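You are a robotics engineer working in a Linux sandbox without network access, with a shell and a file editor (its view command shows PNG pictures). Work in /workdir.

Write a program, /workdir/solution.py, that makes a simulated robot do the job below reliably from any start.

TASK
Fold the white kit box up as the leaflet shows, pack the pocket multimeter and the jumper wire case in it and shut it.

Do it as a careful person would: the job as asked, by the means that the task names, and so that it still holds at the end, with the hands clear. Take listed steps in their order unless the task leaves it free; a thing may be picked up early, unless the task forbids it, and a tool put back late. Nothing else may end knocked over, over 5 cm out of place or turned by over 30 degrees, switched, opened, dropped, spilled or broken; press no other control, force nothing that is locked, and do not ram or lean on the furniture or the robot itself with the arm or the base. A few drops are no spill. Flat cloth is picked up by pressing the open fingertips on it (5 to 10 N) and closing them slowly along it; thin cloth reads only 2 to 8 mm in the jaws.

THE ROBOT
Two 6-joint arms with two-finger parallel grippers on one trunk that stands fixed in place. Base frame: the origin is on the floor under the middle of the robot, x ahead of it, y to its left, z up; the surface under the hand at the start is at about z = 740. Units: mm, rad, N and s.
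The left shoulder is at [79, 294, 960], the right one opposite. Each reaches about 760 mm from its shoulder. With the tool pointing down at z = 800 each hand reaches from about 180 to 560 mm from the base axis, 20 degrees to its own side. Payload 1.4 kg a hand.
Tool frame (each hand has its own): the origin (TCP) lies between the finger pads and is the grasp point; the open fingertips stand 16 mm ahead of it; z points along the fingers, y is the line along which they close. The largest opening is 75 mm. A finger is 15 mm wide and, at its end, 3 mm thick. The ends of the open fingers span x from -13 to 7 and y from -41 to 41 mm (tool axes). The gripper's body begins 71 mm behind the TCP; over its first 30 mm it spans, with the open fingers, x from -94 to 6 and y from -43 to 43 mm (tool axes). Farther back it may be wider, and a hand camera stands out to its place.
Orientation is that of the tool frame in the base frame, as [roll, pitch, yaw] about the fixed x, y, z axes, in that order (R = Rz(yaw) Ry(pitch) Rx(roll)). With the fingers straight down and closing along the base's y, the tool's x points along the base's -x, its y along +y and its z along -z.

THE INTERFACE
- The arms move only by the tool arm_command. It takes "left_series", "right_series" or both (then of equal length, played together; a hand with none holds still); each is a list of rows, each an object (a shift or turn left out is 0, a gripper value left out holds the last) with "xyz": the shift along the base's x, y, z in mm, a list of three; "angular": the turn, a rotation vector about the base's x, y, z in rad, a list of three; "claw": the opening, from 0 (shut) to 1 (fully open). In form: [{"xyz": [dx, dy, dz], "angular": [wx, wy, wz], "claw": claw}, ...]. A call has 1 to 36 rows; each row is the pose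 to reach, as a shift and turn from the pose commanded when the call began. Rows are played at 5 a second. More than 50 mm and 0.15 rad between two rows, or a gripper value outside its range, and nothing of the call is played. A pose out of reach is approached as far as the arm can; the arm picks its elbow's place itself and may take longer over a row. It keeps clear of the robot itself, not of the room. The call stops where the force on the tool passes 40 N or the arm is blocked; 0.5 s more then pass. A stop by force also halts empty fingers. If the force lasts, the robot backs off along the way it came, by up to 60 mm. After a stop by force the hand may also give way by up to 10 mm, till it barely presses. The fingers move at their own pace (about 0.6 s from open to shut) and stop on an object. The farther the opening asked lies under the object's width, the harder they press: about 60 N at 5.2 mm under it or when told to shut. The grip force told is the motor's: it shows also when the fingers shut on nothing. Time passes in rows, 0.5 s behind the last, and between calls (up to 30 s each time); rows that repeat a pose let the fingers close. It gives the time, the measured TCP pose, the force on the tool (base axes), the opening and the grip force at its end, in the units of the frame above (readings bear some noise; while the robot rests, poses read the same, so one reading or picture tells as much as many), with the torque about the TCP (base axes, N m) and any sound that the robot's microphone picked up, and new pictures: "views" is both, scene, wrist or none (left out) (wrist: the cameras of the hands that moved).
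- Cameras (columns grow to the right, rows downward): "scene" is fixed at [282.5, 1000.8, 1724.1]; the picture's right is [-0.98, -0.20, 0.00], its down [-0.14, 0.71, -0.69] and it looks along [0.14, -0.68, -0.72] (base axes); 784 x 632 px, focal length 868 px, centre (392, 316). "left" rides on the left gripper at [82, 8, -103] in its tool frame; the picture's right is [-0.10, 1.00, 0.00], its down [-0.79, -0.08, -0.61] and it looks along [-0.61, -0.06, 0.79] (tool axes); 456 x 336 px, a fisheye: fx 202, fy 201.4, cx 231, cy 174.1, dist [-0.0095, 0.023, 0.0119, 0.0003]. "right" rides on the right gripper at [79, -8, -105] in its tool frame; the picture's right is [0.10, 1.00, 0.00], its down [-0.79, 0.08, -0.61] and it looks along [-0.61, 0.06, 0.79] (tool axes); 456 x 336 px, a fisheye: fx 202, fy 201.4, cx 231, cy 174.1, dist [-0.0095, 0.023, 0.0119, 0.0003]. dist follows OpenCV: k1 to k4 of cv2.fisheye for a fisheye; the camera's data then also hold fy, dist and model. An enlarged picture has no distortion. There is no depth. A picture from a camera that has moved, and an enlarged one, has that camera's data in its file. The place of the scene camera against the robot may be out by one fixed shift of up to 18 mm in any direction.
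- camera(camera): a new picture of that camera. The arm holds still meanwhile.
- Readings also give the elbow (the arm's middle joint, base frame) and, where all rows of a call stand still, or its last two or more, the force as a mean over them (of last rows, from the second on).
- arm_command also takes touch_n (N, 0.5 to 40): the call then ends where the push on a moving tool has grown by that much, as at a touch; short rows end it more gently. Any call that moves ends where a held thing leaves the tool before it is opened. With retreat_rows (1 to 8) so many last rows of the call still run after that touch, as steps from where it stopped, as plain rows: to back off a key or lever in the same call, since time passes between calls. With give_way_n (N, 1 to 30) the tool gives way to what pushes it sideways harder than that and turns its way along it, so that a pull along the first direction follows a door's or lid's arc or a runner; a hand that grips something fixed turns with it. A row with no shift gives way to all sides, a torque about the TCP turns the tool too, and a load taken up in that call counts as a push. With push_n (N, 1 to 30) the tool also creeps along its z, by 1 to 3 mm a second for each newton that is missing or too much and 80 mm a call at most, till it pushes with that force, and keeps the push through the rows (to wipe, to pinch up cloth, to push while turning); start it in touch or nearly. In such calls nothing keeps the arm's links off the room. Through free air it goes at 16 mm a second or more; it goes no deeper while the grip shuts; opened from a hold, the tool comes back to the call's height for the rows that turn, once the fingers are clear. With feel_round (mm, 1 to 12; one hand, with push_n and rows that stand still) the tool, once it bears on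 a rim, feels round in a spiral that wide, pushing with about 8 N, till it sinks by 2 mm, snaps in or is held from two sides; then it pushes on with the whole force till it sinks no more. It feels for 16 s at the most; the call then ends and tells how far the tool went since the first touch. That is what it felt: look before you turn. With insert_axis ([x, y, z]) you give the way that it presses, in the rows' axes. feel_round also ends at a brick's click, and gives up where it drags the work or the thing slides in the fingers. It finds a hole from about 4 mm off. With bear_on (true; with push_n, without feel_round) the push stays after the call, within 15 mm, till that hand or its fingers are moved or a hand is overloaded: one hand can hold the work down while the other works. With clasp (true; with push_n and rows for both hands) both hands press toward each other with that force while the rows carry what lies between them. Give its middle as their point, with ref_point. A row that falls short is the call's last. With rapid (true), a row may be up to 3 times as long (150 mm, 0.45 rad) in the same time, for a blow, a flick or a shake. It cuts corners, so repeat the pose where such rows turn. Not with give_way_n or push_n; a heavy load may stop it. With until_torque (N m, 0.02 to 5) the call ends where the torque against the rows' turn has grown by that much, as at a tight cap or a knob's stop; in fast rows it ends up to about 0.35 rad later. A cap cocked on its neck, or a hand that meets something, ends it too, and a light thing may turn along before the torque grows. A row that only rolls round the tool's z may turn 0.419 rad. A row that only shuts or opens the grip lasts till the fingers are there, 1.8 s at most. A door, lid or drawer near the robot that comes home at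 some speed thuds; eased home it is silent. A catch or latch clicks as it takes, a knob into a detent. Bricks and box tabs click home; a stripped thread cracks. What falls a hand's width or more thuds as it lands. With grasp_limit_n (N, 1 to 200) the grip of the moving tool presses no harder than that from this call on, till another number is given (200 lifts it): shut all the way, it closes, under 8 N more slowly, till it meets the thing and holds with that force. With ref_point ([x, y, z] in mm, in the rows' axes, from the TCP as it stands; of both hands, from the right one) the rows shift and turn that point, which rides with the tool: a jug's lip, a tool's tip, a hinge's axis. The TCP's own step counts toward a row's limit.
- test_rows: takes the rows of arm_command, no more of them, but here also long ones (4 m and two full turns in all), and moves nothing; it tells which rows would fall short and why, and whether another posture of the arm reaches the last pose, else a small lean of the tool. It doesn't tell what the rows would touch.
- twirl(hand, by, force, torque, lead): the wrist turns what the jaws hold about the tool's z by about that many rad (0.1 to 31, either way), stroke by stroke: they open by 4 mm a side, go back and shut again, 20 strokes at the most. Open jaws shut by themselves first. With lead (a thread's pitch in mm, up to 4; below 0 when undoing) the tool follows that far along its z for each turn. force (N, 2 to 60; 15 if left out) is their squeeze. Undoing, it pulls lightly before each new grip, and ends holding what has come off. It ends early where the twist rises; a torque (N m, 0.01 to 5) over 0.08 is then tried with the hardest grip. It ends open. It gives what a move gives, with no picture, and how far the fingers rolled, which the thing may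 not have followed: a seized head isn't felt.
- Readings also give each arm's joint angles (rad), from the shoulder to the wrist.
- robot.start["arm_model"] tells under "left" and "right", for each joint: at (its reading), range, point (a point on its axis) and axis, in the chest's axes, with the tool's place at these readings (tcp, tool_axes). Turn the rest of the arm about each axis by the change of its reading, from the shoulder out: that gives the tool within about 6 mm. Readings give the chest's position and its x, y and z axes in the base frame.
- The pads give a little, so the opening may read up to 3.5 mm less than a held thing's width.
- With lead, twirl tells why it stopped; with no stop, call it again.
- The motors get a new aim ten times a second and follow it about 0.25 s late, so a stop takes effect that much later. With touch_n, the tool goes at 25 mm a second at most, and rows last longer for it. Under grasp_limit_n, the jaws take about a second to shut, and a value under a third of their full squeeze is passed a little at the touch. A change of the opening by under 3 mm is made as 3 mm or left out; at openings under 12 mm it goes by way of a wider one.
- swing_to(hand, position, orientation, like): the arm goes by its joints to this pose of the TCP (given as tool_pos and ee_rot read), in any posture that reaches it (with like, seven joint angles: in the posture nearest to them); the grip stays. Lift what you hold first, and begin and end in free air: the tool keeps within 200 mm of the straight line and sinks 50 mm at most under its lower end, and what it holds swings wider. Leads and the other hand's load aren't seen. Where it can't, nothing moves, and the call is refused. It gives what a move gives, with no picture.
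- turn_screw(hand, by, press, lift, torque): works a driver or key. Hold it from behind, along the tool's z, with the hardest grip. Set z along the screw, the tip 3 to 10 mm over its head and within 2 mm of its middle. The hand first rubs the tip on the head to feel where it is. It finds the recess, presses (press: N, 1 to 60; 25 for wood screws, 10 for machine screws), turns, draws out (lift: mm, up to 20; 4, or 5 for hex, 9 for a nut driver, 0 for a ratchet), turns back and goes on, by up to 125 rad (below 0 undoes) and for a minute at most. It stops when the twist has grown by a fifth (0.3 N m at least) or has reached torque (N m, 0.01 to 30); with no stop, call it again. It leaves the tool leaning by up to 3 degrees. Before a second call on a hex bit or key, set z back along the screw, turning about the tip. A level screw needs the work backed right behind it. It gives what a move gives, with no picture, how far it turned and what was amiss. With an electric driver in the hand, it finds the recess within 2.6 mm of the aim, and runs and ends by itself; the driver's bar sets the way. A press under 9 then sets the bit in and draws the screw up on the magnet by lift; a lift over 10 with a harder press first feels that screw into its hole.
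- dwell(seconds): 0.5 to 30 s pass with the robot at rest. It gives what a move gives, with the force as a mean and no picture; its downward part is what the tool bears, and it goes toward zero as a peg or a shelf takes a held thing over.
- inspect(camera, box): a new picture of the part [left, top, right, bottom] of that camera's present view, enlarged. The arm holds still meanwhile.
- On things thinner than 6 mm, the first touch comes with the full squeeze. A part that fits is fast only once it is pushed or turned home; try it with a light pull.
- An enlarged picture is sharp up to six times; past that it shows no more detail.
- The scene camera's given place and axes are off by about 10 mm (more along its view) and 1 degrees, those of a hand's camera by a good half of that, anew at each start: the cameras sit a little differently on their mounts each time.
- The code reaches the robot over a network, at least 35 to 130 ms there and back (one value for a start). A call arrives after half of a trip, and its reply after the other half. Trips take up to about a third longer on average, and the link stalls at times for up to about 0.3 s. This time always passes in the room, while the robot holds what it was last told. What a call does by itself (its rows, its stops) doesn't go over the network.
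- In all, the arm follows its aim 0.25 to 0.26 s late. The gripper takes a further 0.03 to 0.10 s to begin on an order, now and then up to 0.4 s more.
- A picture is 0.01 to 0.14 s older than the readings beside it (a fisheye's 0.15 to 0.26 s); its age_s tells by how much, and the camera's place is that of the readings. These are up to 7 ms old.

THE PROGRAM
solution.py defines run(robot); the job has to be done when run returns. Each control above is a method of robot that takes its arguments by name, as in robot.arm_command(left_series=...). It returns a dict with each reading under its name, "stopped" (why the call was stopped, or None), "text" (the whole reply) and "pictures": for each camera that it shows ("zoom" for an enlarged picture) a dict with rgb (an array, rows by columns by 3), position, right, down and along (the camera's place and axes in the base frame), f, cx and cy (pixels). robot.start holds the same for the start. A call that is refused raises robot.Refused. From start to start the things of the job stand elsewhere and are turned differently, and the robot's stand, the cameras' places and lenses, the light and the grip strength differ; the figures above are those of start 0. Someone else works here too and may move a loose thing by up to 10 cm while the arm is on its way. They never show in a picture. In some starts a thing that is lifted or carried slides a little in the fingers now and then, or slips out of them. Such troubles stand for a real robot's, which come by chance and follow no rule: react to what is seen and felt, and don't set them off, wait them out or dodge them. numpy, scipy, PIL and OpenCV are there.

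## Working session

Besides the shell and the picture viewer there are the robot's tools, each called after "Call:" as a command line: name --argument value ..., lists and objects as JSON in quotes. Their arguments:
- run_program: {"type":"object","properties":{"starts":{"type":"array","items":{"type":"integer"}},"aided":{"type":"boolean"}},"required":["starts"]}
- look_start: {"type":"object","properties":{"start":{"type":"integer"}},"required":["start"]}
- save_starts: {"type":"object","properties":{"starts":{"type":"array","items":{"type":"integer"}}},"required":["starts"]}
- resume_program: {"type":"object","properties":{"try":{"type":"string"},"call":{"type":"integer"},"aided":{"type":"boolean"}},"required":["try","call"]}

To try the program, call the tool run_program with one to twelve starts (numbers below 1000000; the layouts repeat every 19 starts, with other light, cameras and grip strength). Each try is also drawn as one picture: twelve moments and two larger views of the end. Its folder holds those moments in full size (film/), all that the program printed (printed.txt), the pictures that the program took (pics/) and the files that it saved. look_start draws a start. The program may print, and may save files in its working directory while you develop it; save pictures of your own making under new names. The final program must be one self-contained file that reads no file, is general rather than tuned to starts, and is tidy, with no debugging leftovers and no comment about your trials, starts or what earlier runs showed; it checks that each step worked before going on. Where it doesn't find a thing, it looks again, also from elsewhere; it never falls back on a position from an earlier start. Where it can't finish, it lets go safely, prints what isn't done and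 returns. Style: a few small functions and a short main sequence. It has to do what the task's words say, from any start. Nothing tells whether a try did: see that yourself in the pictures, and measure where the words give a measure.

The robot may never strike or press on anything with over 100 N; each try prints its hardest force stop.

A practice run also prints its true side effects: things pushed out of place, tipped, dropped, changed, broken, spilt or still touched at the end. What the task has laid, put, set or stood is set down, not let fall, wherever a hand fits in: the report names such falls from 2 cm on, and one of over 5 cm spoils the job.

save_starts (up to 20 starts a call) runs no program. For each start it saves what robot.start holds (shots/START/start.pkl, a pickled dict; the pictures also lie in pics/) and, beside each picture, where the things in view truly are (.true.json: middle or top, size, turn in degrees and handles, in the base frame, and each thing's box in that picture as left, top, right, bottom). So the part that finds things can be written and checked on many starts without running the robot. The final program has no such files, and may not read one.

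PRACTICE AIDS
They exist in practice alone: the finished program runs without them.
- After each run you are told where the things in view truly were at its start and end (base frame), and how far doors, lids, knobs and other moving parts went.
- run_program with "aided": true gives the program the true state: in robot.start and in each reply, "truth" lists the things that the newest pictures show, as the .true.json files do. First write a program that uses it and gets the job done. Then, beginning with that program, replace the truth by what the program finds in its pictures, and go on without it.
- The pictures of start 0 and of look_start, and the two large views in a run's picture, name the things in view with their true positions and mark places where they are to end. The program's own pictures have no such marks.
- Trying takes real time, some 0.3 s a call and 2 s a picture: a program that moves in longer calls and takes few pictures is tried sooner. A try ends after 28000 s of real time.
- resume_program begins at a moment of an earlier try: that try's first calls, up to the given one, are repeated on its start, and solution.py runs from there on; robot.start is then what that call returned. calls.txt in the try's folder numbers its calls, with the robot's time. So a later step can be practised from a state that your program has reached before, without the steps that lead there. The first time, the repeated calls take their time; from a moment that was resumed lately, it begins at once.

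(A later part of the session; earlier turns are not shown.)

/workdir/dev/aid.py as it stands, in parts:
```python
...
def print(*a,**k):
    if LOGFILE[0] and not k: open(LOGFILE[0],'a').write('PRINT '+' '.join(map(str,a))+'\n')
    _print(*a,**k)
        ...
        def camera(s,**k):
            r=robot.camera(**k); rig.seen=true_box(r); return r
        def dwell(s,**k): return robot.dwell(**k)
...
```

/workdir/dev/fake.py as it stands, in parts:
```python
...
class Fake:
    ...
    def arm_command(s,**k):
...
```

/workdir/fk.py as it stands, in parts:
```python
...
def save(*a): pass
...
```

View /workdir/m.png

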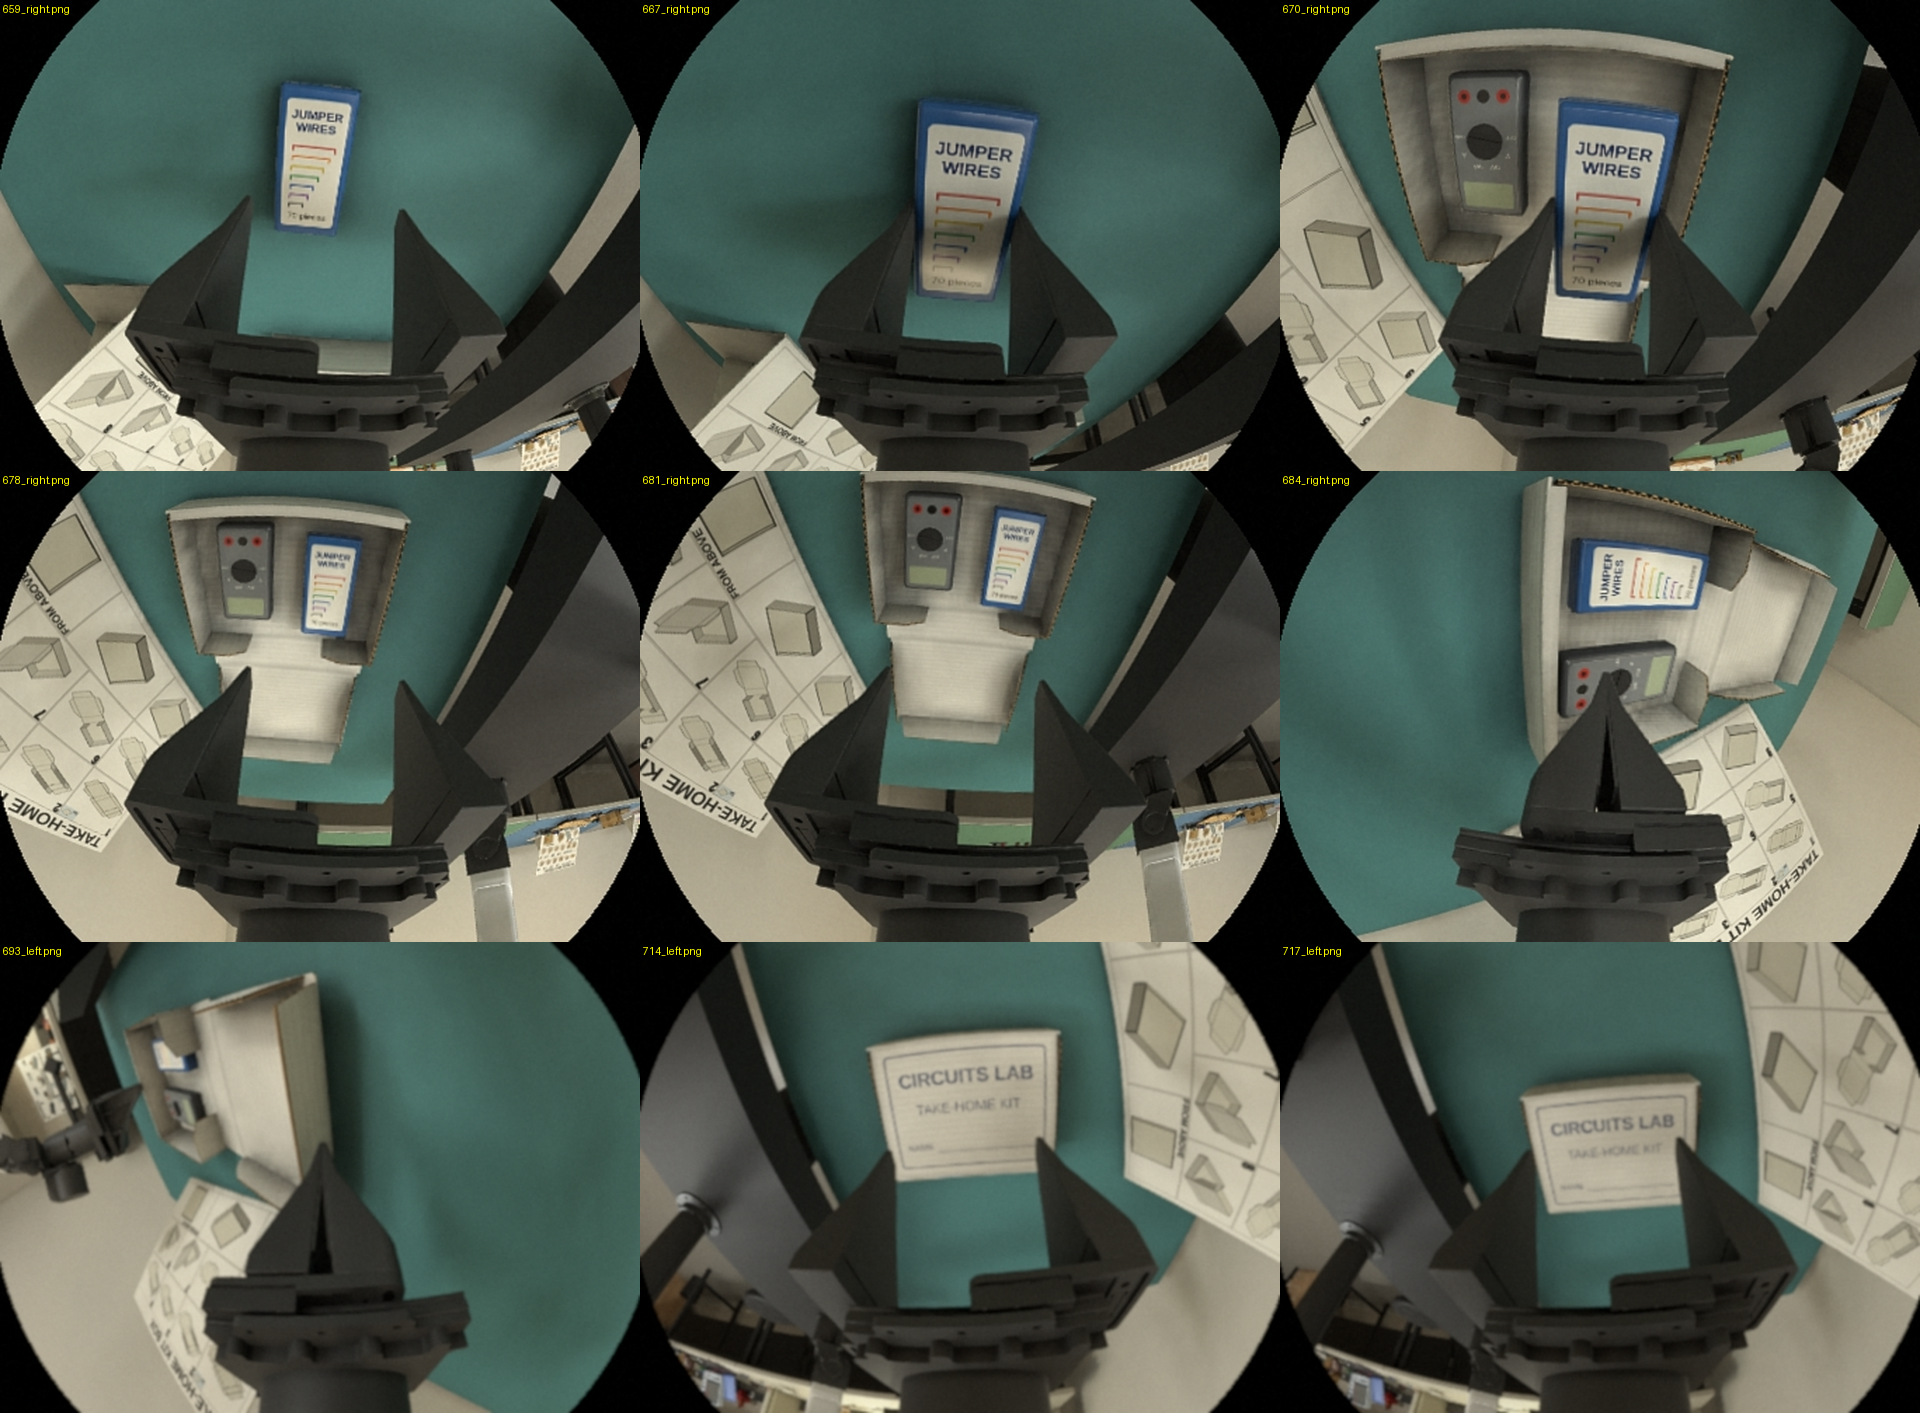

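```bash
cd /workdir && sed -n 630,682p solution.py; sed -n 925,1098p solution.py
```

```text
class Picture:
    """What a hand's fisheye camera shows. Its frame is where the camera is taken to be."""

    def __init__(self, rig, hand):
        rig.wait(0.5)
        data = rig.robot.camera(camera=hand)['pictures'][hand]
        self.hand, self.readings = hand, {h: (arm.reading, arm.width) for h, arm in rig.arms.items()}
        self.rgb = cv2.GaussianBlur(data['rgb'].astype('f4'), (0, 0), 0.6)
        _, self.table_level, blue = np.median(np.vstack([self.rgb[greenness(*self.rgb.T).T > 0.9], (62, 90, 83)]), 0)
        self.rgb[..., 2] *= 0.92 * self.table_level / blue
        self.focal, self.centre = np.array([data['f'], data['fy']]), np.array([data['cx'], data['cy']]) - 0.5
        self.distortion = np.r_[data['dist'][::-1], 1]
        axes = Rotation.from_matrix(np.array([data['right'], data['down'], data['along']]).T).as_matrix()
        self.frame = pose(axes, data['position'])
        self.mount = inverse(rig.arms[hand].reading) @ self.frame
        self.errors = None  # of its arm in this posture, once they are known

    def place(self, rig, errors=None):
        """Work out where the camera was, and what of the arms stood in its view."""
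        balls, errors = [], self.errors if errors is None else errors
        for hand, (reading, width) in self.readings.items():
            T = true_pose(hand, reading, errors if hand == self.hand and errors is not None else rig.belief.errors(hand))
            balls.append(arm_balls(hand, joints_for(hand, T), width))
            if hand == self.hand:
                self.frame = T @ rig.arms[hand].mount
                balls[-1] = balls[-1][:GRIPPER_BALLS - 4]
        self.eye, self.balls = self.frame[:3, 3], np.vstack(balls) + (0, 0, 0, 3)
        return self

    def pixels(self, points, frame=None):
        local = apply(inverse(self.frame if frame is None else frame), points)
        radius = np.hypot(local[..., :1], local[..., 1:2]) + 1e-9
        angle = np.minimum(np.arctan2(radius, local[..., 2:]), 1.5)
        return self.centre + self.focal * local[..., :2] / radius * angle * np.polyval(self.distortion, angle ** 2)

    def within(self, pixels):
        return (np.abs(pixels - (228, 168)) < (226, 166)).all(-1) & (np.linalg.norm(pixels - self.centre, axis=-1) < 222)

    def shows(self, points):
        far, centres = np.linalg.norm(points - self.eye, axis=-1, keepdims=True), self.balls[:, :3] - self.eye
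        depth = (points - self.eye) / far @ centres.T
        hidden = ((centres ** 2).sum(1) - depth ** 2 < self.balls[:, 3] ** 2) & (depth > 0) & (depth < far)
        return self.within(self.pixels(points)) & ~hidden.any(-1)

    def colours(self, pixels):
        """Red, green and blue at these pixels."""
        return np.moveaxis(cv2.remap(self.rgb, pixels.astype('f4'), None, cv2.INTER_LINEAR), -1, 0) * self.within(pixels)

    def whiteness(self, red, green, blue):
        return (1 - greenness(red, green, blue)) * (red > 0.6 * self.table_level)


def greenness(red, green, blue):

ITEM_SIZES = {'jumper wire case': (50, 115, 18), 'pocket multimeter': (54, 108, 16)}
SLOTS = {'pocket multimeter': (42, 4, CARD), 'jumper wire case': (-42, 4, CARD)}  # their places in the box


def item_at(name, frame):
    width, length, height = ITEM_SIZES[name]
    return Block(name, frame, (-width / 2, -length / 2, 0), (width / 2, length / 2, height))


def find_item(rig, name, pictures):
    """Search the table for an item by its outline. The case has a thin blue rim, which blurs into the table's green."""
    evidence, is_case = [], name == 'jumper wire case'
    for picture in pictures:
        red, green, blue = table_view(picture.place(rig))
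        bluish = cv2.blur(np.float32((blue > 1.15 * green) & (blue > 1.35 * red)), (35 if is_case else 21,) * 2) > 0.01
        shown = (green > 0) & bare(rig, picture.eye, TABLE_CELLS, name) & ~covered(rig.box, picture.eye, TABLE_CELLS)
        evidence.append(np.float32(1 - 2 * greenness(red, green, blue)) * shown * (bluish == is_case))

    def covers(frame, eye, points):
        return item_at(name, frame).grown(-2 * is_case).covers(eye, points)

    last = rig.things[name].frame if name in rig.things else on_table(450, -200, 0)
    place = *last[:2, 3], heading(last)
    for turns in (range(-90, 90, 10), range(-8, 9, 2), range(-2, 3)):
        place, match = search(pictures, evidence, covers, place, place[2] + np.array(turns), 110, rim=3)
    if match > 0.44:
        rig.things[name] = item_at(name, on_table(*place))
    return match > 0.44


FACE_CELL = 1.5


def plan_view(picture, frame, size):
    """The pattern that a picture shows in a frame's plane, so far to each side of its origin."""
    x, y = (np.arange(-(half // FACE_CELL), half // FACE_CELL + 1) * FACE_CELL for half in size)
    points = apply(frame, np.dstack(np.meshgrid(x, y, 0, indexing='ij')))
    shades = np.log(np.dstack(picture.colours(picture.pixels(points))) + 20).astype('f4')
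    shades += 3 * (shades - shades.mean(-1, keepdims=True))
    return shades - cv2.GaussianBlur(shades, (0, 0), 5)


def face_of(item, picture):
    return plan_view(picture, item.frame @ shift(0, 0, item.high[2]), np.subtract(item.high[:2], 2))


def recognise(item, face, picture, places):
    """The item where its top looks most like the face, or None. Places are frames, each with how far off it may be."""
    best, found = 0.62, None
    for frame, reach in places:
        view = plan_view(picture, frame @ shift(0, 0, item.high[2]), np.add(item.high[:2], reach) - 2)
        scores = cv2.matchTemplate(view, face, cv2.TM_CCOEFF_NORMED)
        if scores.max() > best:
            offset = (np.unravel_index(scores.argmax(), scores.shape) - np.array(scores.shape) // 2) * FACE_CELL
            best, found = scores.max(), item._replace(frame=frame @ shift(*offset, 0))
    return found


def resting_places(box, name):
    """Where an item that was carried to the box may be: flat in it or before it, or leaning on its front wall."""
    flat = [(shift(0, y, z) @ turn(Z, yaw), 90) for y, z in ((0, CARD), (-170, 0)) for yaw in range(0, 360, 4)]
    leaning = [(shift(SLOTS[name][0], edge, 51) @ turn(X, -side * slope)
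                @ shift(0, side * ((51 - floor) / ray(slope)[1] - ITEM_SIZES[name][1] / 2), 0) @ turn(Z, yaw + turned), (36, 9))
               for side, edge, floor in ((1, -74.5, CARD), (-1, -83.5, 0)) for slope in range(26, 72, 3)
               for yaw in range(-18, 19, 3) for turned in (0, 180)]
    return [(box.frame @ frame, reach) for frame, reach in flat + leaning]


def top_of(item):
    return apply(item.frame, np.mgrid[-0.7:0.7:5j, -0.85:0.85:9j, 1:2].reshape(3, -1).T * item.high)


def gone(item, picture):
    """Whether a picture shows the table where an item should be."""
    points = top_of(item)
    return (greenness(*picture.colours(picture.pixels(points)[None])) * picture.shows(points)).mean() > 0.3


def spot(rig, name, picture):
    """Find an item in a picture: at the box by its face, or on the table by its outline."""
    found = name in rig.faces and recognise(rig.things[name], rig.faces[name], picture.place(rig), resting_places(rig.box, name))
    if found and picture.shows(top_of(found)).mean() > 0.9 and not gone(found, picture):
        rig.things[name] = found
        return True
    return find_item(rig, name, [picture])


SURVEY_VIEWS = (  # the hand, its place and its pointing
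    ('left', (330, 330, 960), (0, 0, 0)), ('left', (370, 100, 970), (180, 20, 180)), ('left', (330, -20, 950), (0, 0, 0)),
    ('left', (330, 120, 900), (0, 0, -90)), ('left', (330, 200, 880), (0, 0, 70)),
    ('right', (330, 50, 880), (0, 0, -30)), ('right', (330, 0, 900), (0, 0, 90)), ('right', (330, -50, 950), (0, 0, 0)),
    ('right', (420, -220, 980), (180, 25, 180)), ('right', (330, -300, 960), (0, 0, 0)))


def survey(rig):
    """Learn how the cameras and the arms stand, and where the blank, the table, the leaflet and the items are."""
    for offset in ((0, 0, 0), (-30, 45, 20), (-30, -45, 20)):
        pictures, rig.table = [], None
        rig.belief.reset(PLACE_PART, (380, 100, 0), 100)
        for hand, place, way in SURVEY_VIEWS:
            rig.park(other(hand))
            rig.travel(hand, Step(pose(pointing(*way), np.add(place, offset)), WIDEST))
            pictures.append(Picture(rig, hand))
        for hand, arm in rig.arms.items():
            arm.mount = mounting([picture for picture in pictures if picture.hand == hand])
        if any(arm.mount is None for arm in rig.arms.values()):
            continue
        if not any(find_box(rig, picture, np.arange(-48, 49, 6)) for picture in pictures):
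            continue
        for picture in pictures:
            fit_outline(rig, picture)
        rig.table = table_outline([picture.place(rig) for picture in pictures[:3] + pictures[-3:]])
        if find_leaflet(rig, pictures[:3]):
            break
    else:
        raise Failed('the box or the leaflet is not to be seen')
    for name in [name for name in ITEM_SIZES if not find_item(rig, name, pictures[-3:])]:
        seek(rig, name)


def vantage(rig, hand, target, distance):
    """Bring a hand's camera to where it sees the target past the fingers, and take a picture."""
    options = []
    for azimuth, tilt, share in itertools.product((90, 125, 160, 55), (0, 15, 30), (1, 0.8)):
        axes = pointing(heading(rig.box.frame) + SIDE[hand] * azimuth, tilt, 180)
        sight = np.array([80, 0, -104]) + distance * share * np.array([-0.21, 0, 0.98])
        options.append((abs(azimuth - 90) / 10 + tilt / 5 + 20 * (1 - share), Step(pose(axes, target - axes @ sight), WIDEST)))
    room = rig.alone if rig.idle(other(hand)) else rig.clearance
    rig.travel(hand, best_of('look', options, lambda step: room(hand, [step], working=False)))
    return Picture(rig, hand)


def overview(rig, names=()):
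    """Look at the box from above, find it anew and read the angles of the named creases. Returns the picture."""
    middle = 0.7 * np.mean([np.mean(PANELS[name].outline, 0)[1] for name in names] or [60])
    for hand in (rig.worker, other(rig.worker)):
        try:
            picture = vantage(rig, hand, apply(rig.box.frame, (0, middle, 0)), 330)
        except NoRoom:
            continue
        rig.belief.loosen()
        if fit_outline(rig, picture, 0.75) or find_box(rig, picture, np.arange(-30, 31, 6)):
            rig.belief.expect({name: gauge(rig, picture, name) for name in names}, 5)
            if fit_outline(rig, picture):
                return picture
        rig.park(hand)
    raise Failed('the box is not to be seen')


def look(rig, hand):
    """Correct the belief, and this hand's aim, by a picture from where the hand stands."""
    picture = Picture(rig, hand)
    rig.belief.loosen()
    if not fit_outline(rig, picture, 0.35):
        raise Failed('the box is not where it was')
    rig.arms[hand].errors = picture.errors
    for name in ITEM_SIZES:
        if gone(rig.things[name], picture):
            rig.astray.add(name)
            raise Failed(f'the {name} is not where it was')


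def seek(rig, name):
    """Look for an item where it was last, and then in the box and over the rest of the table."""
    known = [rig.things[name].frame[:3, 3], rig.box.frame[:3, 3]] if name in rig.things else []
    for target in known + [(x, y, TABLE) for x, y in ((420, -250), (540, -200), (300, -300), (400, -100), (480, -350))]:
        with contextlib.suppress(NoRoom):
            if spot(rig, name, vantage(rig, 'right', target, 300)):
                return rig.astray.discard(name)
    raise Failed(f'the {name} is not to be seen')


# ---------------------------------------------------------------- folding
```

```bash
cd /workdir && sed -n 1664,1846p solution.py; cat dev/aid.py
```

```text
        rig.belief.expect(LOCKED if rig.clicks else rolled(50, 104), 5 if rig.clicks else 10)


# ---------------------------------------------------------------- packing and shutting

ITEM_SOLE = np.array([(x, y, 0) for x in (-28, 0, 28) for y in np.linspace(-58, 58, 7)])


def gap(blocks, points):
    return min([block.gaps(np.pad(points, ((0, 0), (0, 1)))).min() for block in blocks], default=np.inf)


def taking(frame, flip, tilt, along, cant=0):
    """The step in which the open jaws stand astride a thing's width, tilted along its length and canted across it."""
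    axes = (frame @ turn(X, tilt) @ turn(Y, cant) @ turn(Z, 90 * flip) @ turn(Y, 180))[:3, :3]
    return Step(pose(axes, apply(frame, (0, along, 4 + abs(tilt) / 8 + abs(cant) / 2)) - axes @ TIP), WIDEST)


def low_way(rig, name, take, *stops):
    """Steps that carry an item by the stops, no higher than it must go to clear what lies on its way."""
    blocks = rig.box.blocks() + [block for block in rig.things.values() if block.name != name]
    sole = apply(inverse(take.pose) @ rig.things[name].frame, ITEM_SOLE * (1.3, 1.1, 1))
    postures = [joints_for('right', step.pose) for step in (take, *stops)]
    way = [chain('right', q)[0] for ends in zip(postures, postures[1:]) for q in np.linspace(*ends, 14)]
    way = [shift(0, 0, take.pose[2, 3] - T[2, 3]) @ T for T in way]
    rises = [next((rise for rise in (18, 40) if gap(blocks, apply(T, sole) + rise * Z) > 11), 70) for T in way]
    return [Step(T, 0).lifted(max(rises[max(k - 1, 0):k + 2])) for k, T in enumerate(way)]


def bear(rig, name, steps, pace):
    """Lead the held item through the steps, but stop as soon as it is lost."""
    arm = rig.arms['right']
    for _ in range(3):
        steps = rig.play('right', steps, pace=pace)
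        if arm.width < ITEM_SIZES[name][0] - 8:
            rig.things[name] = item_at(name, on_table(*arm.pose[:2, 3], heading(rig.things[name].frame)))
            raise Failed(f'the {name} slipped out')
        if not steps:
            return
    raise Failed(f'the {name} is held up')


def slid(rig, item, face):
    """How a held item has moved in the jaws since they showed this face. Both are given in the tool's frame."""
    picture = Picture(rig, 'right')
    picture.frame = rig.arms['right'].mount
    places = [(item.frame @ shift(0, 0, rise) @ turn(X, pitch), 30) for rise in range(-16, 9, 2) for pitch in range(-30, 31, 3)]
    found = recognise(item, face, picture, places) or item
    return found.frame @ inverse(item.frame)


def pick_up(rig, name, take):
    """Grip an item. Returns it in the tool's frame, with the face that it shows to the camera there."""
    arm, item = rig.arms['right'], rig.things[name]
    rig.move('right', [take.back(70), take.back(30)], pace=20, squeeze=FIRM)
    rig.settle('right', 1.5)
    rig.move('right', [take], pace=8)
    if abs(rig.grip('right', 0, 30) - ITEM_SIZES[name][0]) > 5:
        raise Failed(f'the jaws missed the {name}')
    arm.trim *= 0
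    picture, held = Picture(rig, 'right'), item._replace(frame=inverse(take.pose) @ item.frame)
    picture.frame = arm.mount
    return held, face_of(held, picture)


def set_down(rig, name, put):
    loose = put._replace(width=ITEM_SIZES[name][0] + 10)
    bear(rig, name, [put.lifted(12)], 15)
    rig.settle('right', 1.5)
    bear(rig, name, [put.lifted(-2)._replace(force=-2 * Z)], 4)
    rig.grip('right', loose.width)
    rig.move('right', [loose.back(70)], pace=20)


def lined_up(rig, name, put, run_up):
    """The step from which an item goes straight in from the box's front, over nothing but the front wall."""
    inward = rig.box.frame[:3, 1]
    return put.moved(np.clip((rig.things[name].frame - put.pose)[:3, 3] @ inward, -run_up, 0) * inward)


def taking_room(rig, name, way):
    take = taking(rig.things[name].frame, *way)
    return rig.alone('right', [take, take.back(70)], but=[name])


def putting_room(rig, name, put, run_up):
    loose = put._replace(width=ITEM_SIZES[name][0] + 10)
    return rig.alone('right', [lined_up(rig, name, put, run_up).lifted(70), put.lifted(70), loose], but=[name])


def plan_transfer(rig, name, goals, run_up):
    """The best of the goals for an item, and the way to hold it."""
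    ways = [(abs(tilt) / 4 + along / 4 + abs(cant), (flip, tilt, along * -np.sign(tilt), cant))
            for flip in (1, -1) for tilt in (0, 15, -15, 30, -30, 45, -45, 55, -55)
            for along in (0, 25, 38)[:3 if tilt else 1] for cant in (0, 6, -6, 12, -12)]
    rooms = {way: taking_room(rig, name, way) for _, way in ways}
    options = [(cost + extra, (goal, way)) for cost, way in ways if rooms[way] > -2 for extra, goal in goals]
    return best_of('carry the ' + name, options,
                   lambda c: min(rooms[c[1]], putting_room(rig, name, taking(c[0], *c[1][:3]), run_up)))


def transfer(rig, name, goals, run_up=0):
    """Pick an item up and set it down at one of the goals, which are pairs of cost and frame."""
    goal, way = plan_transfer(rig, name, goals, run_up)
    rig.worker = 'right'
    rig.park('left')
    rig.travel('right', taking(rig.things[name].frame, *way).back(70))
    rig.astray.add(name)
    picture = Picture(rig, 'right')
    if not spot(rig, name, picture):
        raise Failed(f'the {name} is not where it was')
    if taking_room(rig, name, way) < -2:
        rig.astray.discard(name)
        raise Failed(f'the {name} has to be taken another way')
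    take, put = taking(rig.things[name].frame, *way), taking(goal, *way[:3])._replace(width=0)
    held, face = pick_up(rig, name, take)
    rig.faces[name] = face_of(rig.things[name], picture)  # the grip has shown that this is the item
    bear(rig, name, low_way(rig, name, take, lined_up(rig, name, put, run_up), put), 25)
    level = put._replace(pose=put.pose @ inverse(slid(rig, held, face)))
    if putting_room(rig, name, level, 0) <= 0:
        level = put.moved(level.pose[:3, 3] - put.pose[:3, 3])
    set_down(rig, name, level)
    rig.things[name] = item_at(name, goal)
    seek(rig, name)


def dragging(item, choice):
    """Steps in which the shut fingertips press on an item's top and slide it by an offset."""
    way, place, offset = choice
    press = touching(pointing(*way), apply(item.frame, (*place, item.high[2])), -Z, force=8)
    pull = press._replace(force=press.force + 4 * unit(offset))
    there = pull.moved(offset)
    return [press.lifted(50), press.lifted(8)], [press, pull, there], [press.moved(offset), there.lifted(0), there.lifted(60)]


def drag(rig, name, spots):
    """Slide an item that leaves the jaws no room to one of the spots."""
    item, blocks = rig.things[name], rig.box.blocks() + [block for block in rig.things.values() if block.name != name]
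    sole, offsets = apply(item.frame, ITEM_SOLE) + 2 * Z, [(on_table(*spot) - item.frame)[:3, 3] for spot in spots]
    clear = [offset for offset in sorted(offsets, key=np.linalg.norm)
             if min(gap(blocks, sole + share * offset) for share in np.linspace(0.25, 1, 16)) > 3]
    ways = itertools.product(range(0, 360, 45), (15, 35, 55), (0, 180, 90, -90))
    options = [(k + way[1] / 10 + way[2] % 180 / 9 + abs(x), (way, (x, y), offset)) for way in ways
               for x in (0, 14, -14) for y in (32, -32) for k, offset in enumerate(clear[:12:4])]
    coming, sliding, leaving = dragging(item, best_of('slide the ' + name, options, lambda choice: rig.alone(
        'right', sampled(dragging(item, choice)), but=[name])))
    rig.worker = 'right'
    rig.park('left')
    rig.travel('right', coming[0])
    rig.astray.add(name)
    rig.move('right', coming, pace=15, squeeze=FIRM)
    rig.settle('right', 3)
    rig.move('right', sliding[:1], pace=4)
    rig.move('right', sliding[1:], pace=8)
    rig.move('right', leaving, pace=15)
    seek(rig, name)


def set_aside(rig, name, boxes):
    """Put an item where the right hand reaches it well, clear of the box in each of these places."""
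    blocks = sum((box.blocks() for box in boxes), [block for block in rig.things.values() if block.name != name])

    def free(yaws):
        spots = sorted(itertools.product(range(280, 541, 20), range(-400, -179, 20), yaws),
                       key=lambda spot: np.hypot(spot[0] - 400, spot[1] + 260))
        return (spot for spot in spots for sole in [apply(on_table(*spot), ITEM_SOLE)]
                if on_top(rig.table, sole).min() > 12 and gap(blocks, sole + 2 * Z) > 32)

    try:
        transfer(rig, name, [(k / 4, on_table(x, y, yaw + turned))
                             for k, (x, y, yaw) in enumerate(itertools.islice(free(range(0, 180, 45)), 12)) for turned in (0, 180)])
    except NoRoom:
        drag(rig, name, free([heading(rig.things[name].frame)]))
        raise Failed(f'the {name} first had to be slid into the open') from None


def pack(rig, name):
    """Put an item in its slot. If no hold suits both places, set it aside to take it anew."""
    try:
        transfer(rig, name, [(0, rig.box.frame @ shift(*SLOTS[name]) @ turn(Z, yaw)) for yaw in (0, 180)], run_up=185)
    except NoRoom:
        set_aside(rig, name, [rig.box])

# development harness: builds the namespace from src/*.py and compares with the truth where it is given
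import glob,pickle,os,json,time,sys
for f in sorted(glob.glob('/workdir/src/*.py')): exec(compile(open(f).read(),f,'exec'))
np.set_printoptions(suppress=True,precision=1,linewidth=200)
RIG=[None]; QUIET=[' ']; PEEK=[True]; FITS=[]
def fmt(a):
    if isinstance(a,(float,np.floating)): return round(float(a),1)
    if isinstance(a,tuple): return tuple(fmt(x) for x in a)
    if isinstance(a,dict): return {k:fmt(v) for k,v in a.items()}
    return a
def debug(*a):
    line=' '.join(str(fmt(x)) for x in a)
    if line[0] not in QUIET and not BATCH[0]: print(line,flush=True)
    if LOGFILE[0]: open(LOGFILE[0],'a').write(line+'\n')
LOGFILE=[None]; BATCH=[False]
_print=print
def print(*a,**k):
    if LOGFILE[0] and not k: open(LOGFILE[0],'a').write('PRINT '+' '.join(map(str,a))+'\n')
    _print(*a,**k)
def describe(o):
    if isinstance(o,np.ndarray) and o.shape==(4,4): return f'@{o[0,3]:.0f},{o[1,3]:.0f},{heading(o):.0f}'
    if isinstance(o,Step): return f"z{np.round(o.pose[:3,2],2).tolist()} x{np.round(o.pose[:3,0],2).tolist()}".replace(' ','')
    if isinstance(o,list): return '.'
    if isinstance(o,tuple): return ' '.join(str(describe(x)) for x in o)
    return fmt(o)
TRUTH={}; HIDE=[]
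def true_box(reply):
    new={t['name'].replace('white kit box','').strip() or 'base':t for t in reply.get('truth') or []}
    TRUTH.update(new)
    if 'base' not in TRUTH: return None
    ang={k:t['now'] for k,t in TRUTH.items() if 'now' in t}
    b=TRUTH['base']; x0=np.r_[b['centre'][:2],b['yaw']]
    flat=Box(pose(),ang)
    loc=[];tgt=[]
    for k,t in new.items():
        if 'pivot' in t:
            a=flat.crease(k); loc.append((a[:3,3],a[:3,2])); tgt.append(t['pivot'])
    def res(x):
        B=on_table(*x); out=[x[:2]-x0[:2],[(x[2]-x0[2])*.7]]
        for (p,a),t in zip(loc,tgt): out.append(np.cross(apply(B,p)-t,B[:3,:3]@a))
        return np.concatenate(out)
    return Box(on_table(*least_squares(res,x0).x),ang)
SHORT=lambda k:''.join(w[0] for w in k.split())+('' if k!='lid flap' else 'p')
LONG={SHORT(k):k for k in PANELS}
def place_of(box): return f"{box.frame[0,3]:.0f},{box.frame[1,3]:.0f},{heading(box.frame):.1f}"
def show(box): return place_of(box)+' '+' '.join(f'{SHORT(k)}={v:.0f}' for k,v in box.angles.items() if abs(v)>1)
def off(rig,box):
    "truth where it differs from the belief"
    if box is None: return ''
    d=inverse(rig.box.frame)@box.frame
    return f"| d{d[0,3]:.0f},{d[1,3]:.0f},{heading(d):.1f} "+(f"z{TRUTH['base']['centre'][2]} " if TRUTH['base']['centre'][2]>742 else '')+' '.join(f'{SHORT(k)}={v:.0f}' for k,v in box.angles.items() if abs(v-rig.box.angles[k])>2.5)
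def debug_reply(rig,reply):
    rig.reply=reply
    for l in reply['text'].split('\n'):
        if not re.match('left|right|chest|time|stop|head',l): debug('TEXT',l[:150])
RES=[]
def debug_fit(picture,pixels,fitting,surprise,res):
    RES.append((fitting.mean(),np.median(np.abs(res)),surprise))
    FITS.append(f'{fitting.sum()}/{len(fitting)}s{surprise:.0f}')
    if LOGFILE[0] and hasattr(picture,'number'):
        im=cv2.resize(picture.rgb,None,fx=2,fy=2).astype('u1')[...,::-1].copy()
        for p,f in zip(pixels,fitting): cv2.circle(im,tuple(np.int32((2*p+.5)*8)),10,(255,0,0) if f else (0,0,255),-1,cv2.LINE_AA,3)
        cv2.imwrite(f'fit{picture.number:03d}.jpg',im)
def fits():
    s=' '.join(FITS); FITS.clear(); return s
def debug_look(rig,picture): debug(' look',picture.number,fits(),show(rig.box),off(rig,rig.seen))
_init=Picture.__init__
def _picture(self,rig,hand):
    robot=rig.robot
    class Spy:
        def camera(s,**k):
            r=robot.camera(**k); rig.seen=true_box(r); return r
        def dwell(s,**k): return robot.dwell(**k)
    rig.robot=Spy()
    try: _init(self,rig,hand)
    finally: rig.robot=robot
    rig.shots=self.number=getattr(rig,'shots',0)+1
    if LOGFILE[0]: pickle.dump(({**vars(self),'rgb':self.rgb.astype('f2')},dump(rig),rig.seen and (rig.seen.frame,rig.seen.angles)),open(f'shot{self.number:03d}.pkl','wb'))
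Picture.__init__=_picture
def peek(rig,tag,hand):
    box=true_box(rig.robot.camera(camera=hand)) if PEEK[0] and TRUTH and tag[0]!=' ' else None
    a=rig.arms[hand]; B=inverse(rig.box.frame); e=B[:3,:3]@(a.pose[:3,3]-a.step.pose[:3,3]); de=np.degrees(B[:3,:3]@rotvec(a.pose[:3,:3]@a.step.pose[:3,:3].T))
    s=f"{hand[0]} {apply(B@a.pose,(5,a.width/2,16))}{apply(B@a.pose,(5,-a.width/2,16))} e{e}{de} w{a.width} F{np.round(rig.reply[hand+'_contact_force']).astype(int)} t{np.round(np.degrees(a.trim)).astype(int) if a.trim.any() else ''}"
    debug(f" [{rig.reply['time_s']}]",tag,' '.join(s.split()),off(rig,box))
def key(r): return '/workdir/dev/states/'+'_'.join(f'{v:.1f}' for v in [r['time_s'],*r['left_tool_pos'],*r['right_tool_pos'],*r['left_ee_rot'][:0]])+'.pkl'
def nums(f): return np.array(os.path.basename(f)[:-4].split('_'),float)
def dump(rig):
    D={k:v for k,v in vars(rig).items() if k not in('robot','arms','belief','things','seen','reply')}
    return D,{h:{**vars(a),'step':tuple(a.step)} for h,a in rig.arms.items()},(rig.belief.mean,rig.belief.spread),{k:tuple(b) for k,b in rig.things.items()},TRUTH
def restore(rig,S):
    vars(rig).update(S[0]); rig.belief.update(*S[2]); rig.things={k:Block(*b) for k,b in S[3].items()}; TRUTH.update(S[4])
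    for h,a in S[1].items(): vars(rig.arms[h]).update(a); rig.arms[h].step=Step(*a['step'])
def debug_done(rig,what):
    "a checkpoint"
    debug(f"[{rig.reply['time_s']}] #{getattr(rig,'shots',0)}",what,fits(),'>',*[f'{SHORT(k)}={v:.0f}' for k,v in rig.box.angles.items() if abs(v-LAST.get(k,0))>2.5],place_of(rig.box),off(rig,getattr(rig,'seen',None)))
    LAST.update(rig.box.angles)
    if LOGFILE[0]: pickle.dump(dump(rig),open(key(rig.reply),'wb'))
    if LOGFILE[0] and STOP and STOP[0] in what:
        STOP[1]-=1
        if STOP[1]<=0: raise Enough
class Enough(Exception): pass
STOP=[]
_Rig,_run=Rig,run
def job(rig):
    global Rig,STAGES
    Rig=lambda robot: rig; keep=STAGES
    def first(rig):
        if rig.table is None: survey(rig); debug_done(rig,'survey')
    STAGES=(('finding the things',first),)+STAGES[1:]
    try: _run(rig.robot)
    finally: Rig,STAGES=_Rig,keep
def go(robot,stop=None,count=1,f=None,batch=False):
    BATCH[0]=batch
    if stop: STOP[:]=[stop,count]
    try: (f or job)(begin(robot))
    except Enough: pass
    except Failed as e: print('FAILED',e)
LAST={}
def begin(robot):
    rig=Rig(robot); RIG[0]=rig; rig.reply=robot.start; LOGFILE[0]='log.txt'
    if robot.start['time_s']>0:
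        near=[f for f in sorted(glob.glob('/workdir/dev/states/*.pkl'),key=os.path.getmtime) if (np.abs(nums(f)-nums(key(robot.start)))<[1.5]+[.6]*6).all()]
        restore(rig,pickle.load(open(near[-1],'rb'))); LAST.update(rig.box.angles)
    return rig
def debug_travel(rig,hand,way,room):
    if room<4: rig.clearance(hand,way,working=False); debug('travel',hand,room,rig.tightest)
def debug_plan(what,choice,room_of):
    if choice is not None:
        r=room_of(choice); debug('plan' if r<3 else ' plan',what,describe(choice),r,RIG[0].tightest)

def debug_stop(rig,hand,reply,part):
    arm=rig.arms[hand]; row=re.search(r'row (\d+)',reply['stopped'] or reply['text']); k=min(int(row[1]),len(part))-1 if row else 0
    q=joints_for(hand,part[k][0]); m=joints_for(hand,arm.reading)
    debug('STOP',reply['time_s'],(reply['stopped'] or '')[11:75],[l[-32:] for l in reply['text'].split('\n') if 'reach' in l],f'{k+1}/{len(part)}','q',np.round(np.degrees(q)).astype(int),'dq',np.round(np.degrees(q-m)).astype(int),'gap',round(np.linalg.norm(part[k][0][:3,3]-arm.reading[:3,3])),'F',np.round(reply[hand+'_contact_force']).astype(int))

def test(rig):
    "from a state before the case is packed: let it go at chosen places, as a trial of finding and taking it again"
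    global bear
    keep=bear; spots=list(DROPS)
    def dropping(rig,name,steps,pace):
        if pace==25 and spots:
            y=spots.pop(0); ys=np.array([apply(inverse(rig.box.frame),s.pose[:3,3])[1] for s in steps])
            k=int(np.argmax(ys>y)); a,b=steps[max(k-1,0)],steps[k]
            keep(rig,name,steps[:k]+[a.toward(b,np.clip((y-ys[k-1])/(ys[k]-ys[k-1]+1e-6),0,1)) if k else b],pace)
            rig.grip('right',70); peek(rig,'dropped','right'); debug('item',TRUTH[name]['centre'],TRUTH[name].get('yaw'))
            rig.things[name]=item_at(name,on_table(*rig.arms['right'].pose[:2,3],0)); raise Failed('test drop')
        keep(rig,name,steps,pace)
    bear=dropping
    try: job(rig)
    finally: bear=keep
DROPS=[-105,-55]


def dragtest(rig):
    survey(rig); debug_done(rig,'survey')
    name='pocket multimeter' if rig.box.frame[0,3]<330 else 'jumper wire case'
    def again(f):
        for _ in range(4):
            try: f(); return
            except Failed as e: debug('FAILED',e,describe(rig.things[name].frame)); withdraw(rig); seek(rig,name)
    again(lambda: transfer(rig,name,[(x-220,on_table(x,-300,yaw)) for x in (220,235,250) for yaw in (0,180)])); debug('put',name,describe(rig.things[name].frame))
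    for _ in range(2):
        again(lambda: drag(rig,name,[(178,-300,0)])); debug('dragged',name,describe(rig.things[name].frame))
        if rig.things[name].frame[0,3]<195: break
    again(lambda: set_aside(rig,name,[rig.box])); debug('aside',name,describe(rig.things[name].frame))
```

```bash
cd /workdir && F=""; for s in 124 125 126 127 128 129 130 131 132 133 134 135; do b=$(ls runs/109_start$s/pics/*.png | sort -V | tail -4 | head -1); F="$F $b"; done; python - $F <<'E'
import sys
from PIL import Image, ImageDraw
W=Image.new('RGB',(4*480,3*600))
for k,f in enumerate(sys.argv[1:]):
    im=Image.open(f).convert('RGB')
    c=im.crop((165,5,325,205)).resize((480,600),Image.LANCZOS)
    ImageDraw.Draw(c).text((3,3),f,fill=(255,0,0))
    W.paste(c,(k%4*480,k//4*600))
W.save('m.png')
E
```

```text
(no output)
```

View /workdir/m.png

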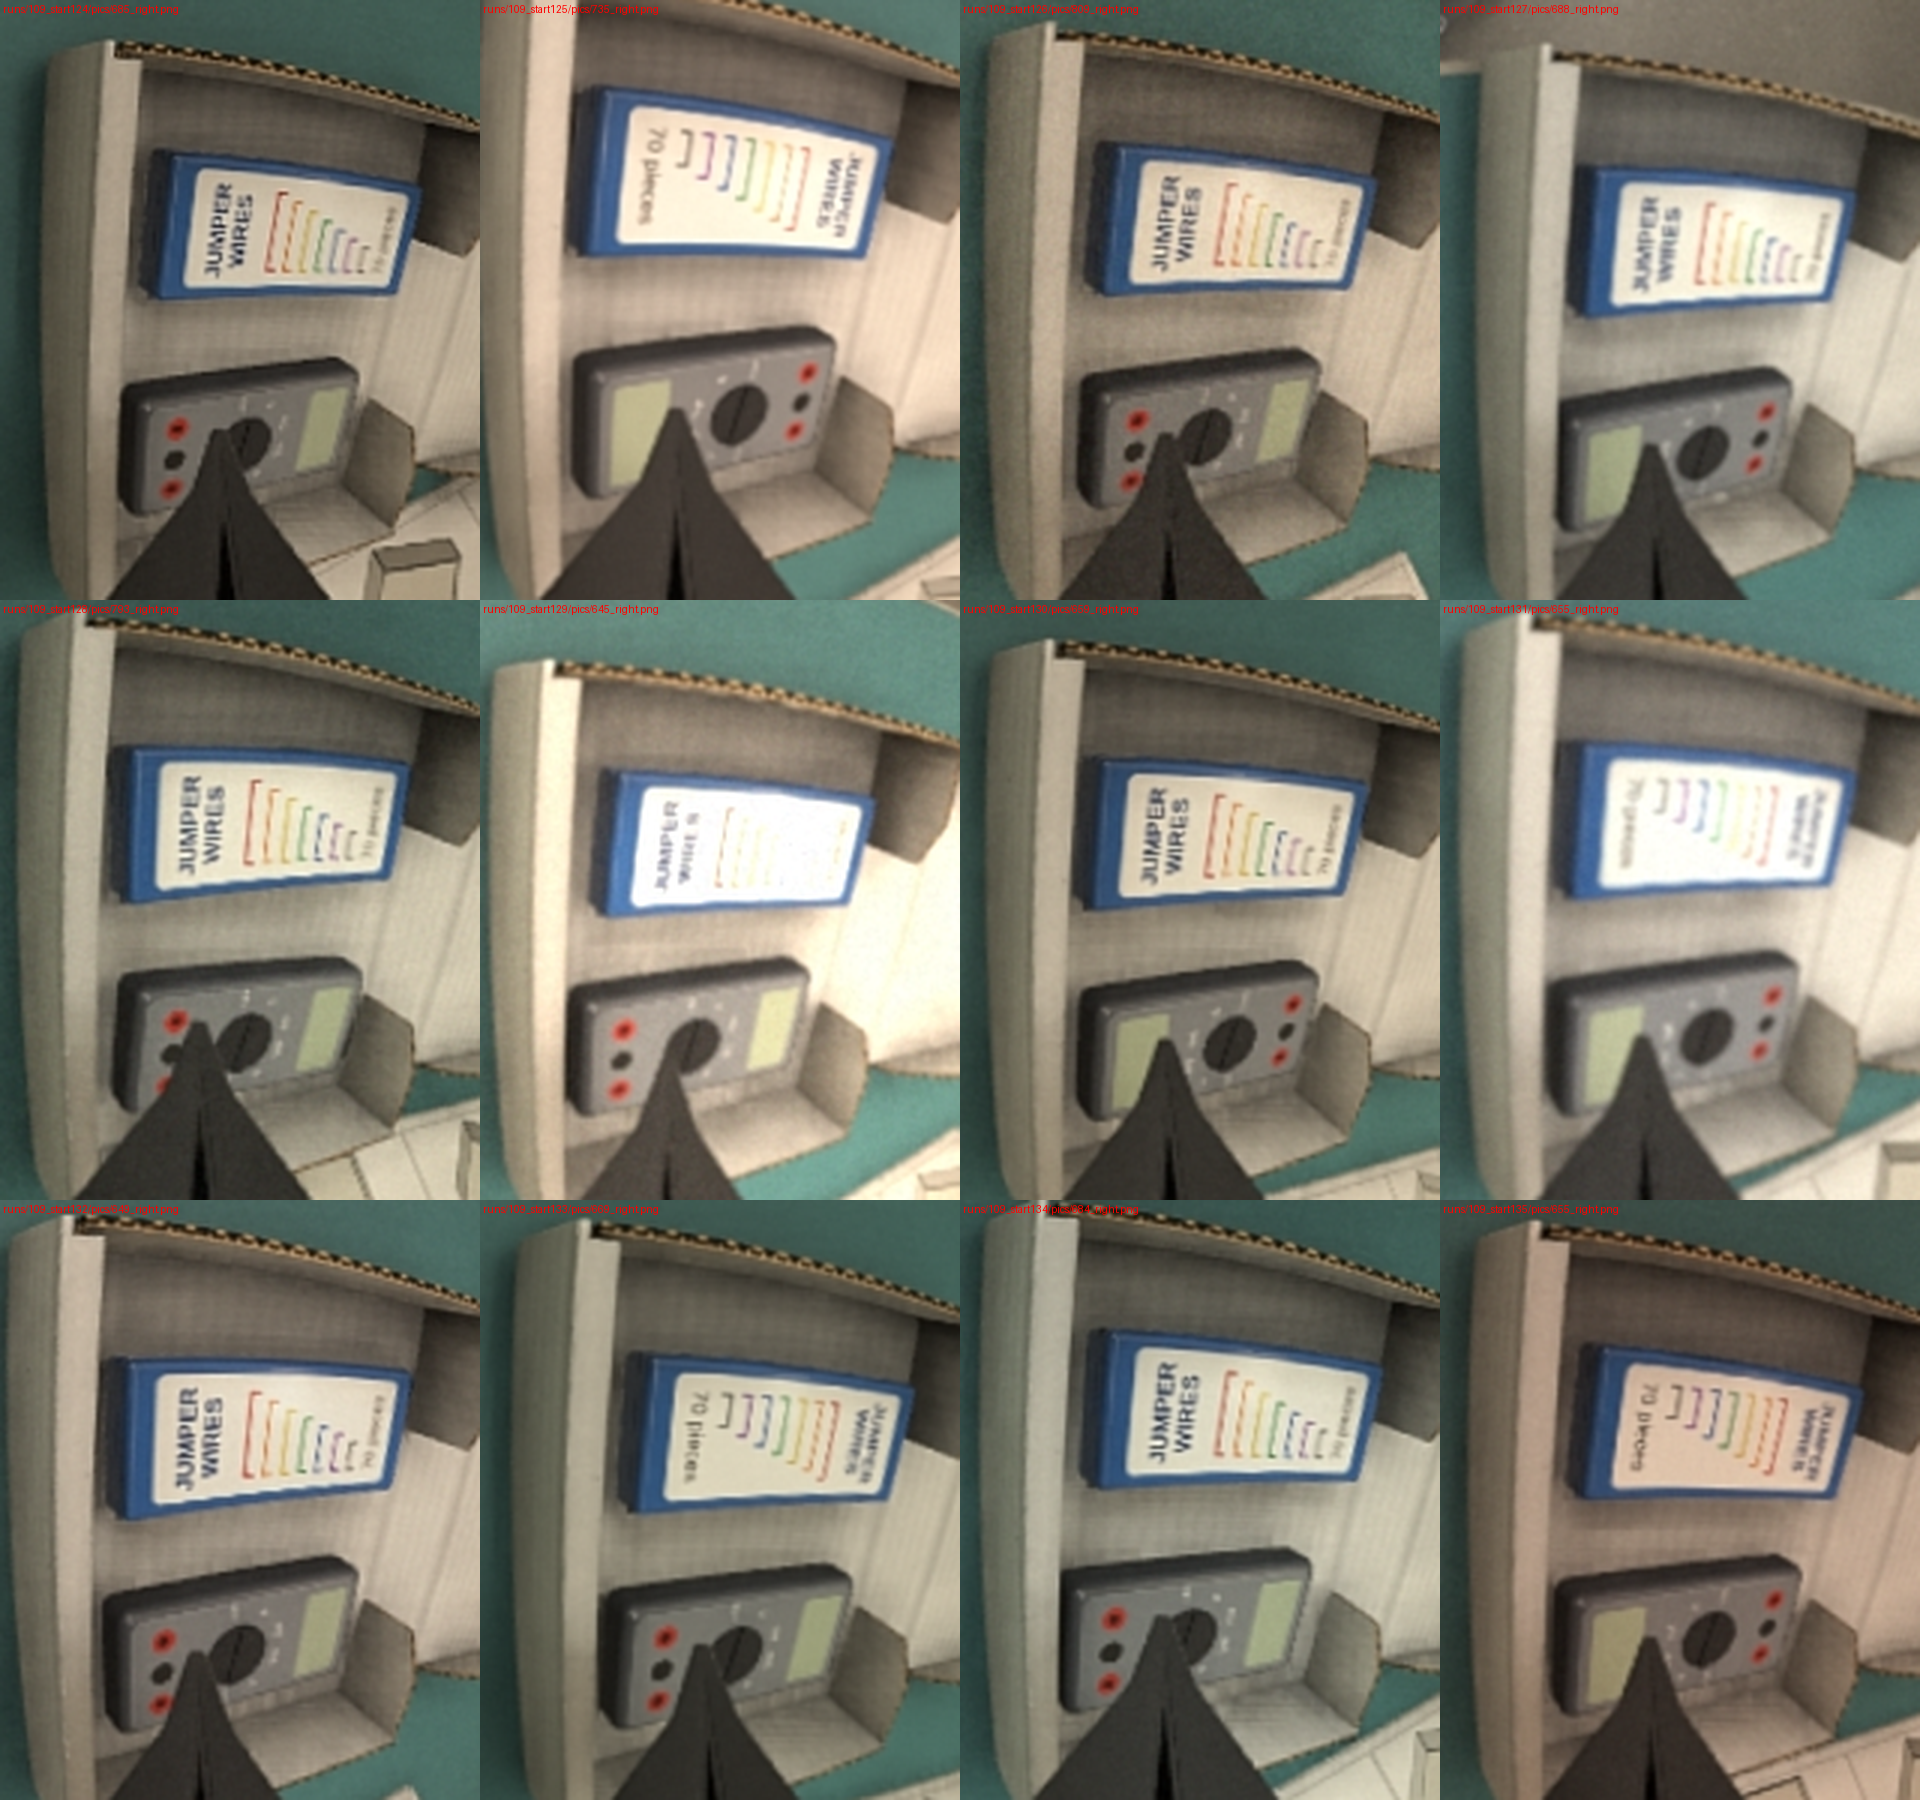

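```bash
cd /workdir && cat > solution.py <<'E'
import numpy as np
def tell(robot, tag):
    r = robot.camera(camera='scene')
    T = r.get('truth') or []
    print(tag, {t['name'].replace('white kit box', '').strip(): (t.get('now') if 'now' in t else (t.get('centre'), t.get('yaw'))) for t in T})
def run(robot):
    s = robot.start
    print(s['time_s'], s['left_tool_pos'], s['left_ee_rot'], s['left_contact_force'])
    tell(robot, 'pressed')
    for k in range(4):
        r = robot.arm_command(left_series=[{'xyz': [0, 0, 8 * (i + 1)]} for i in range(3)])
        print(r['left_tool_pos'], r['left_contact_force'])
        tell(robot, 'lift %d' % k)
    robot.dwell(seconds=10)
    tell(robot, 'later')
E
```

```text
(no output)
```

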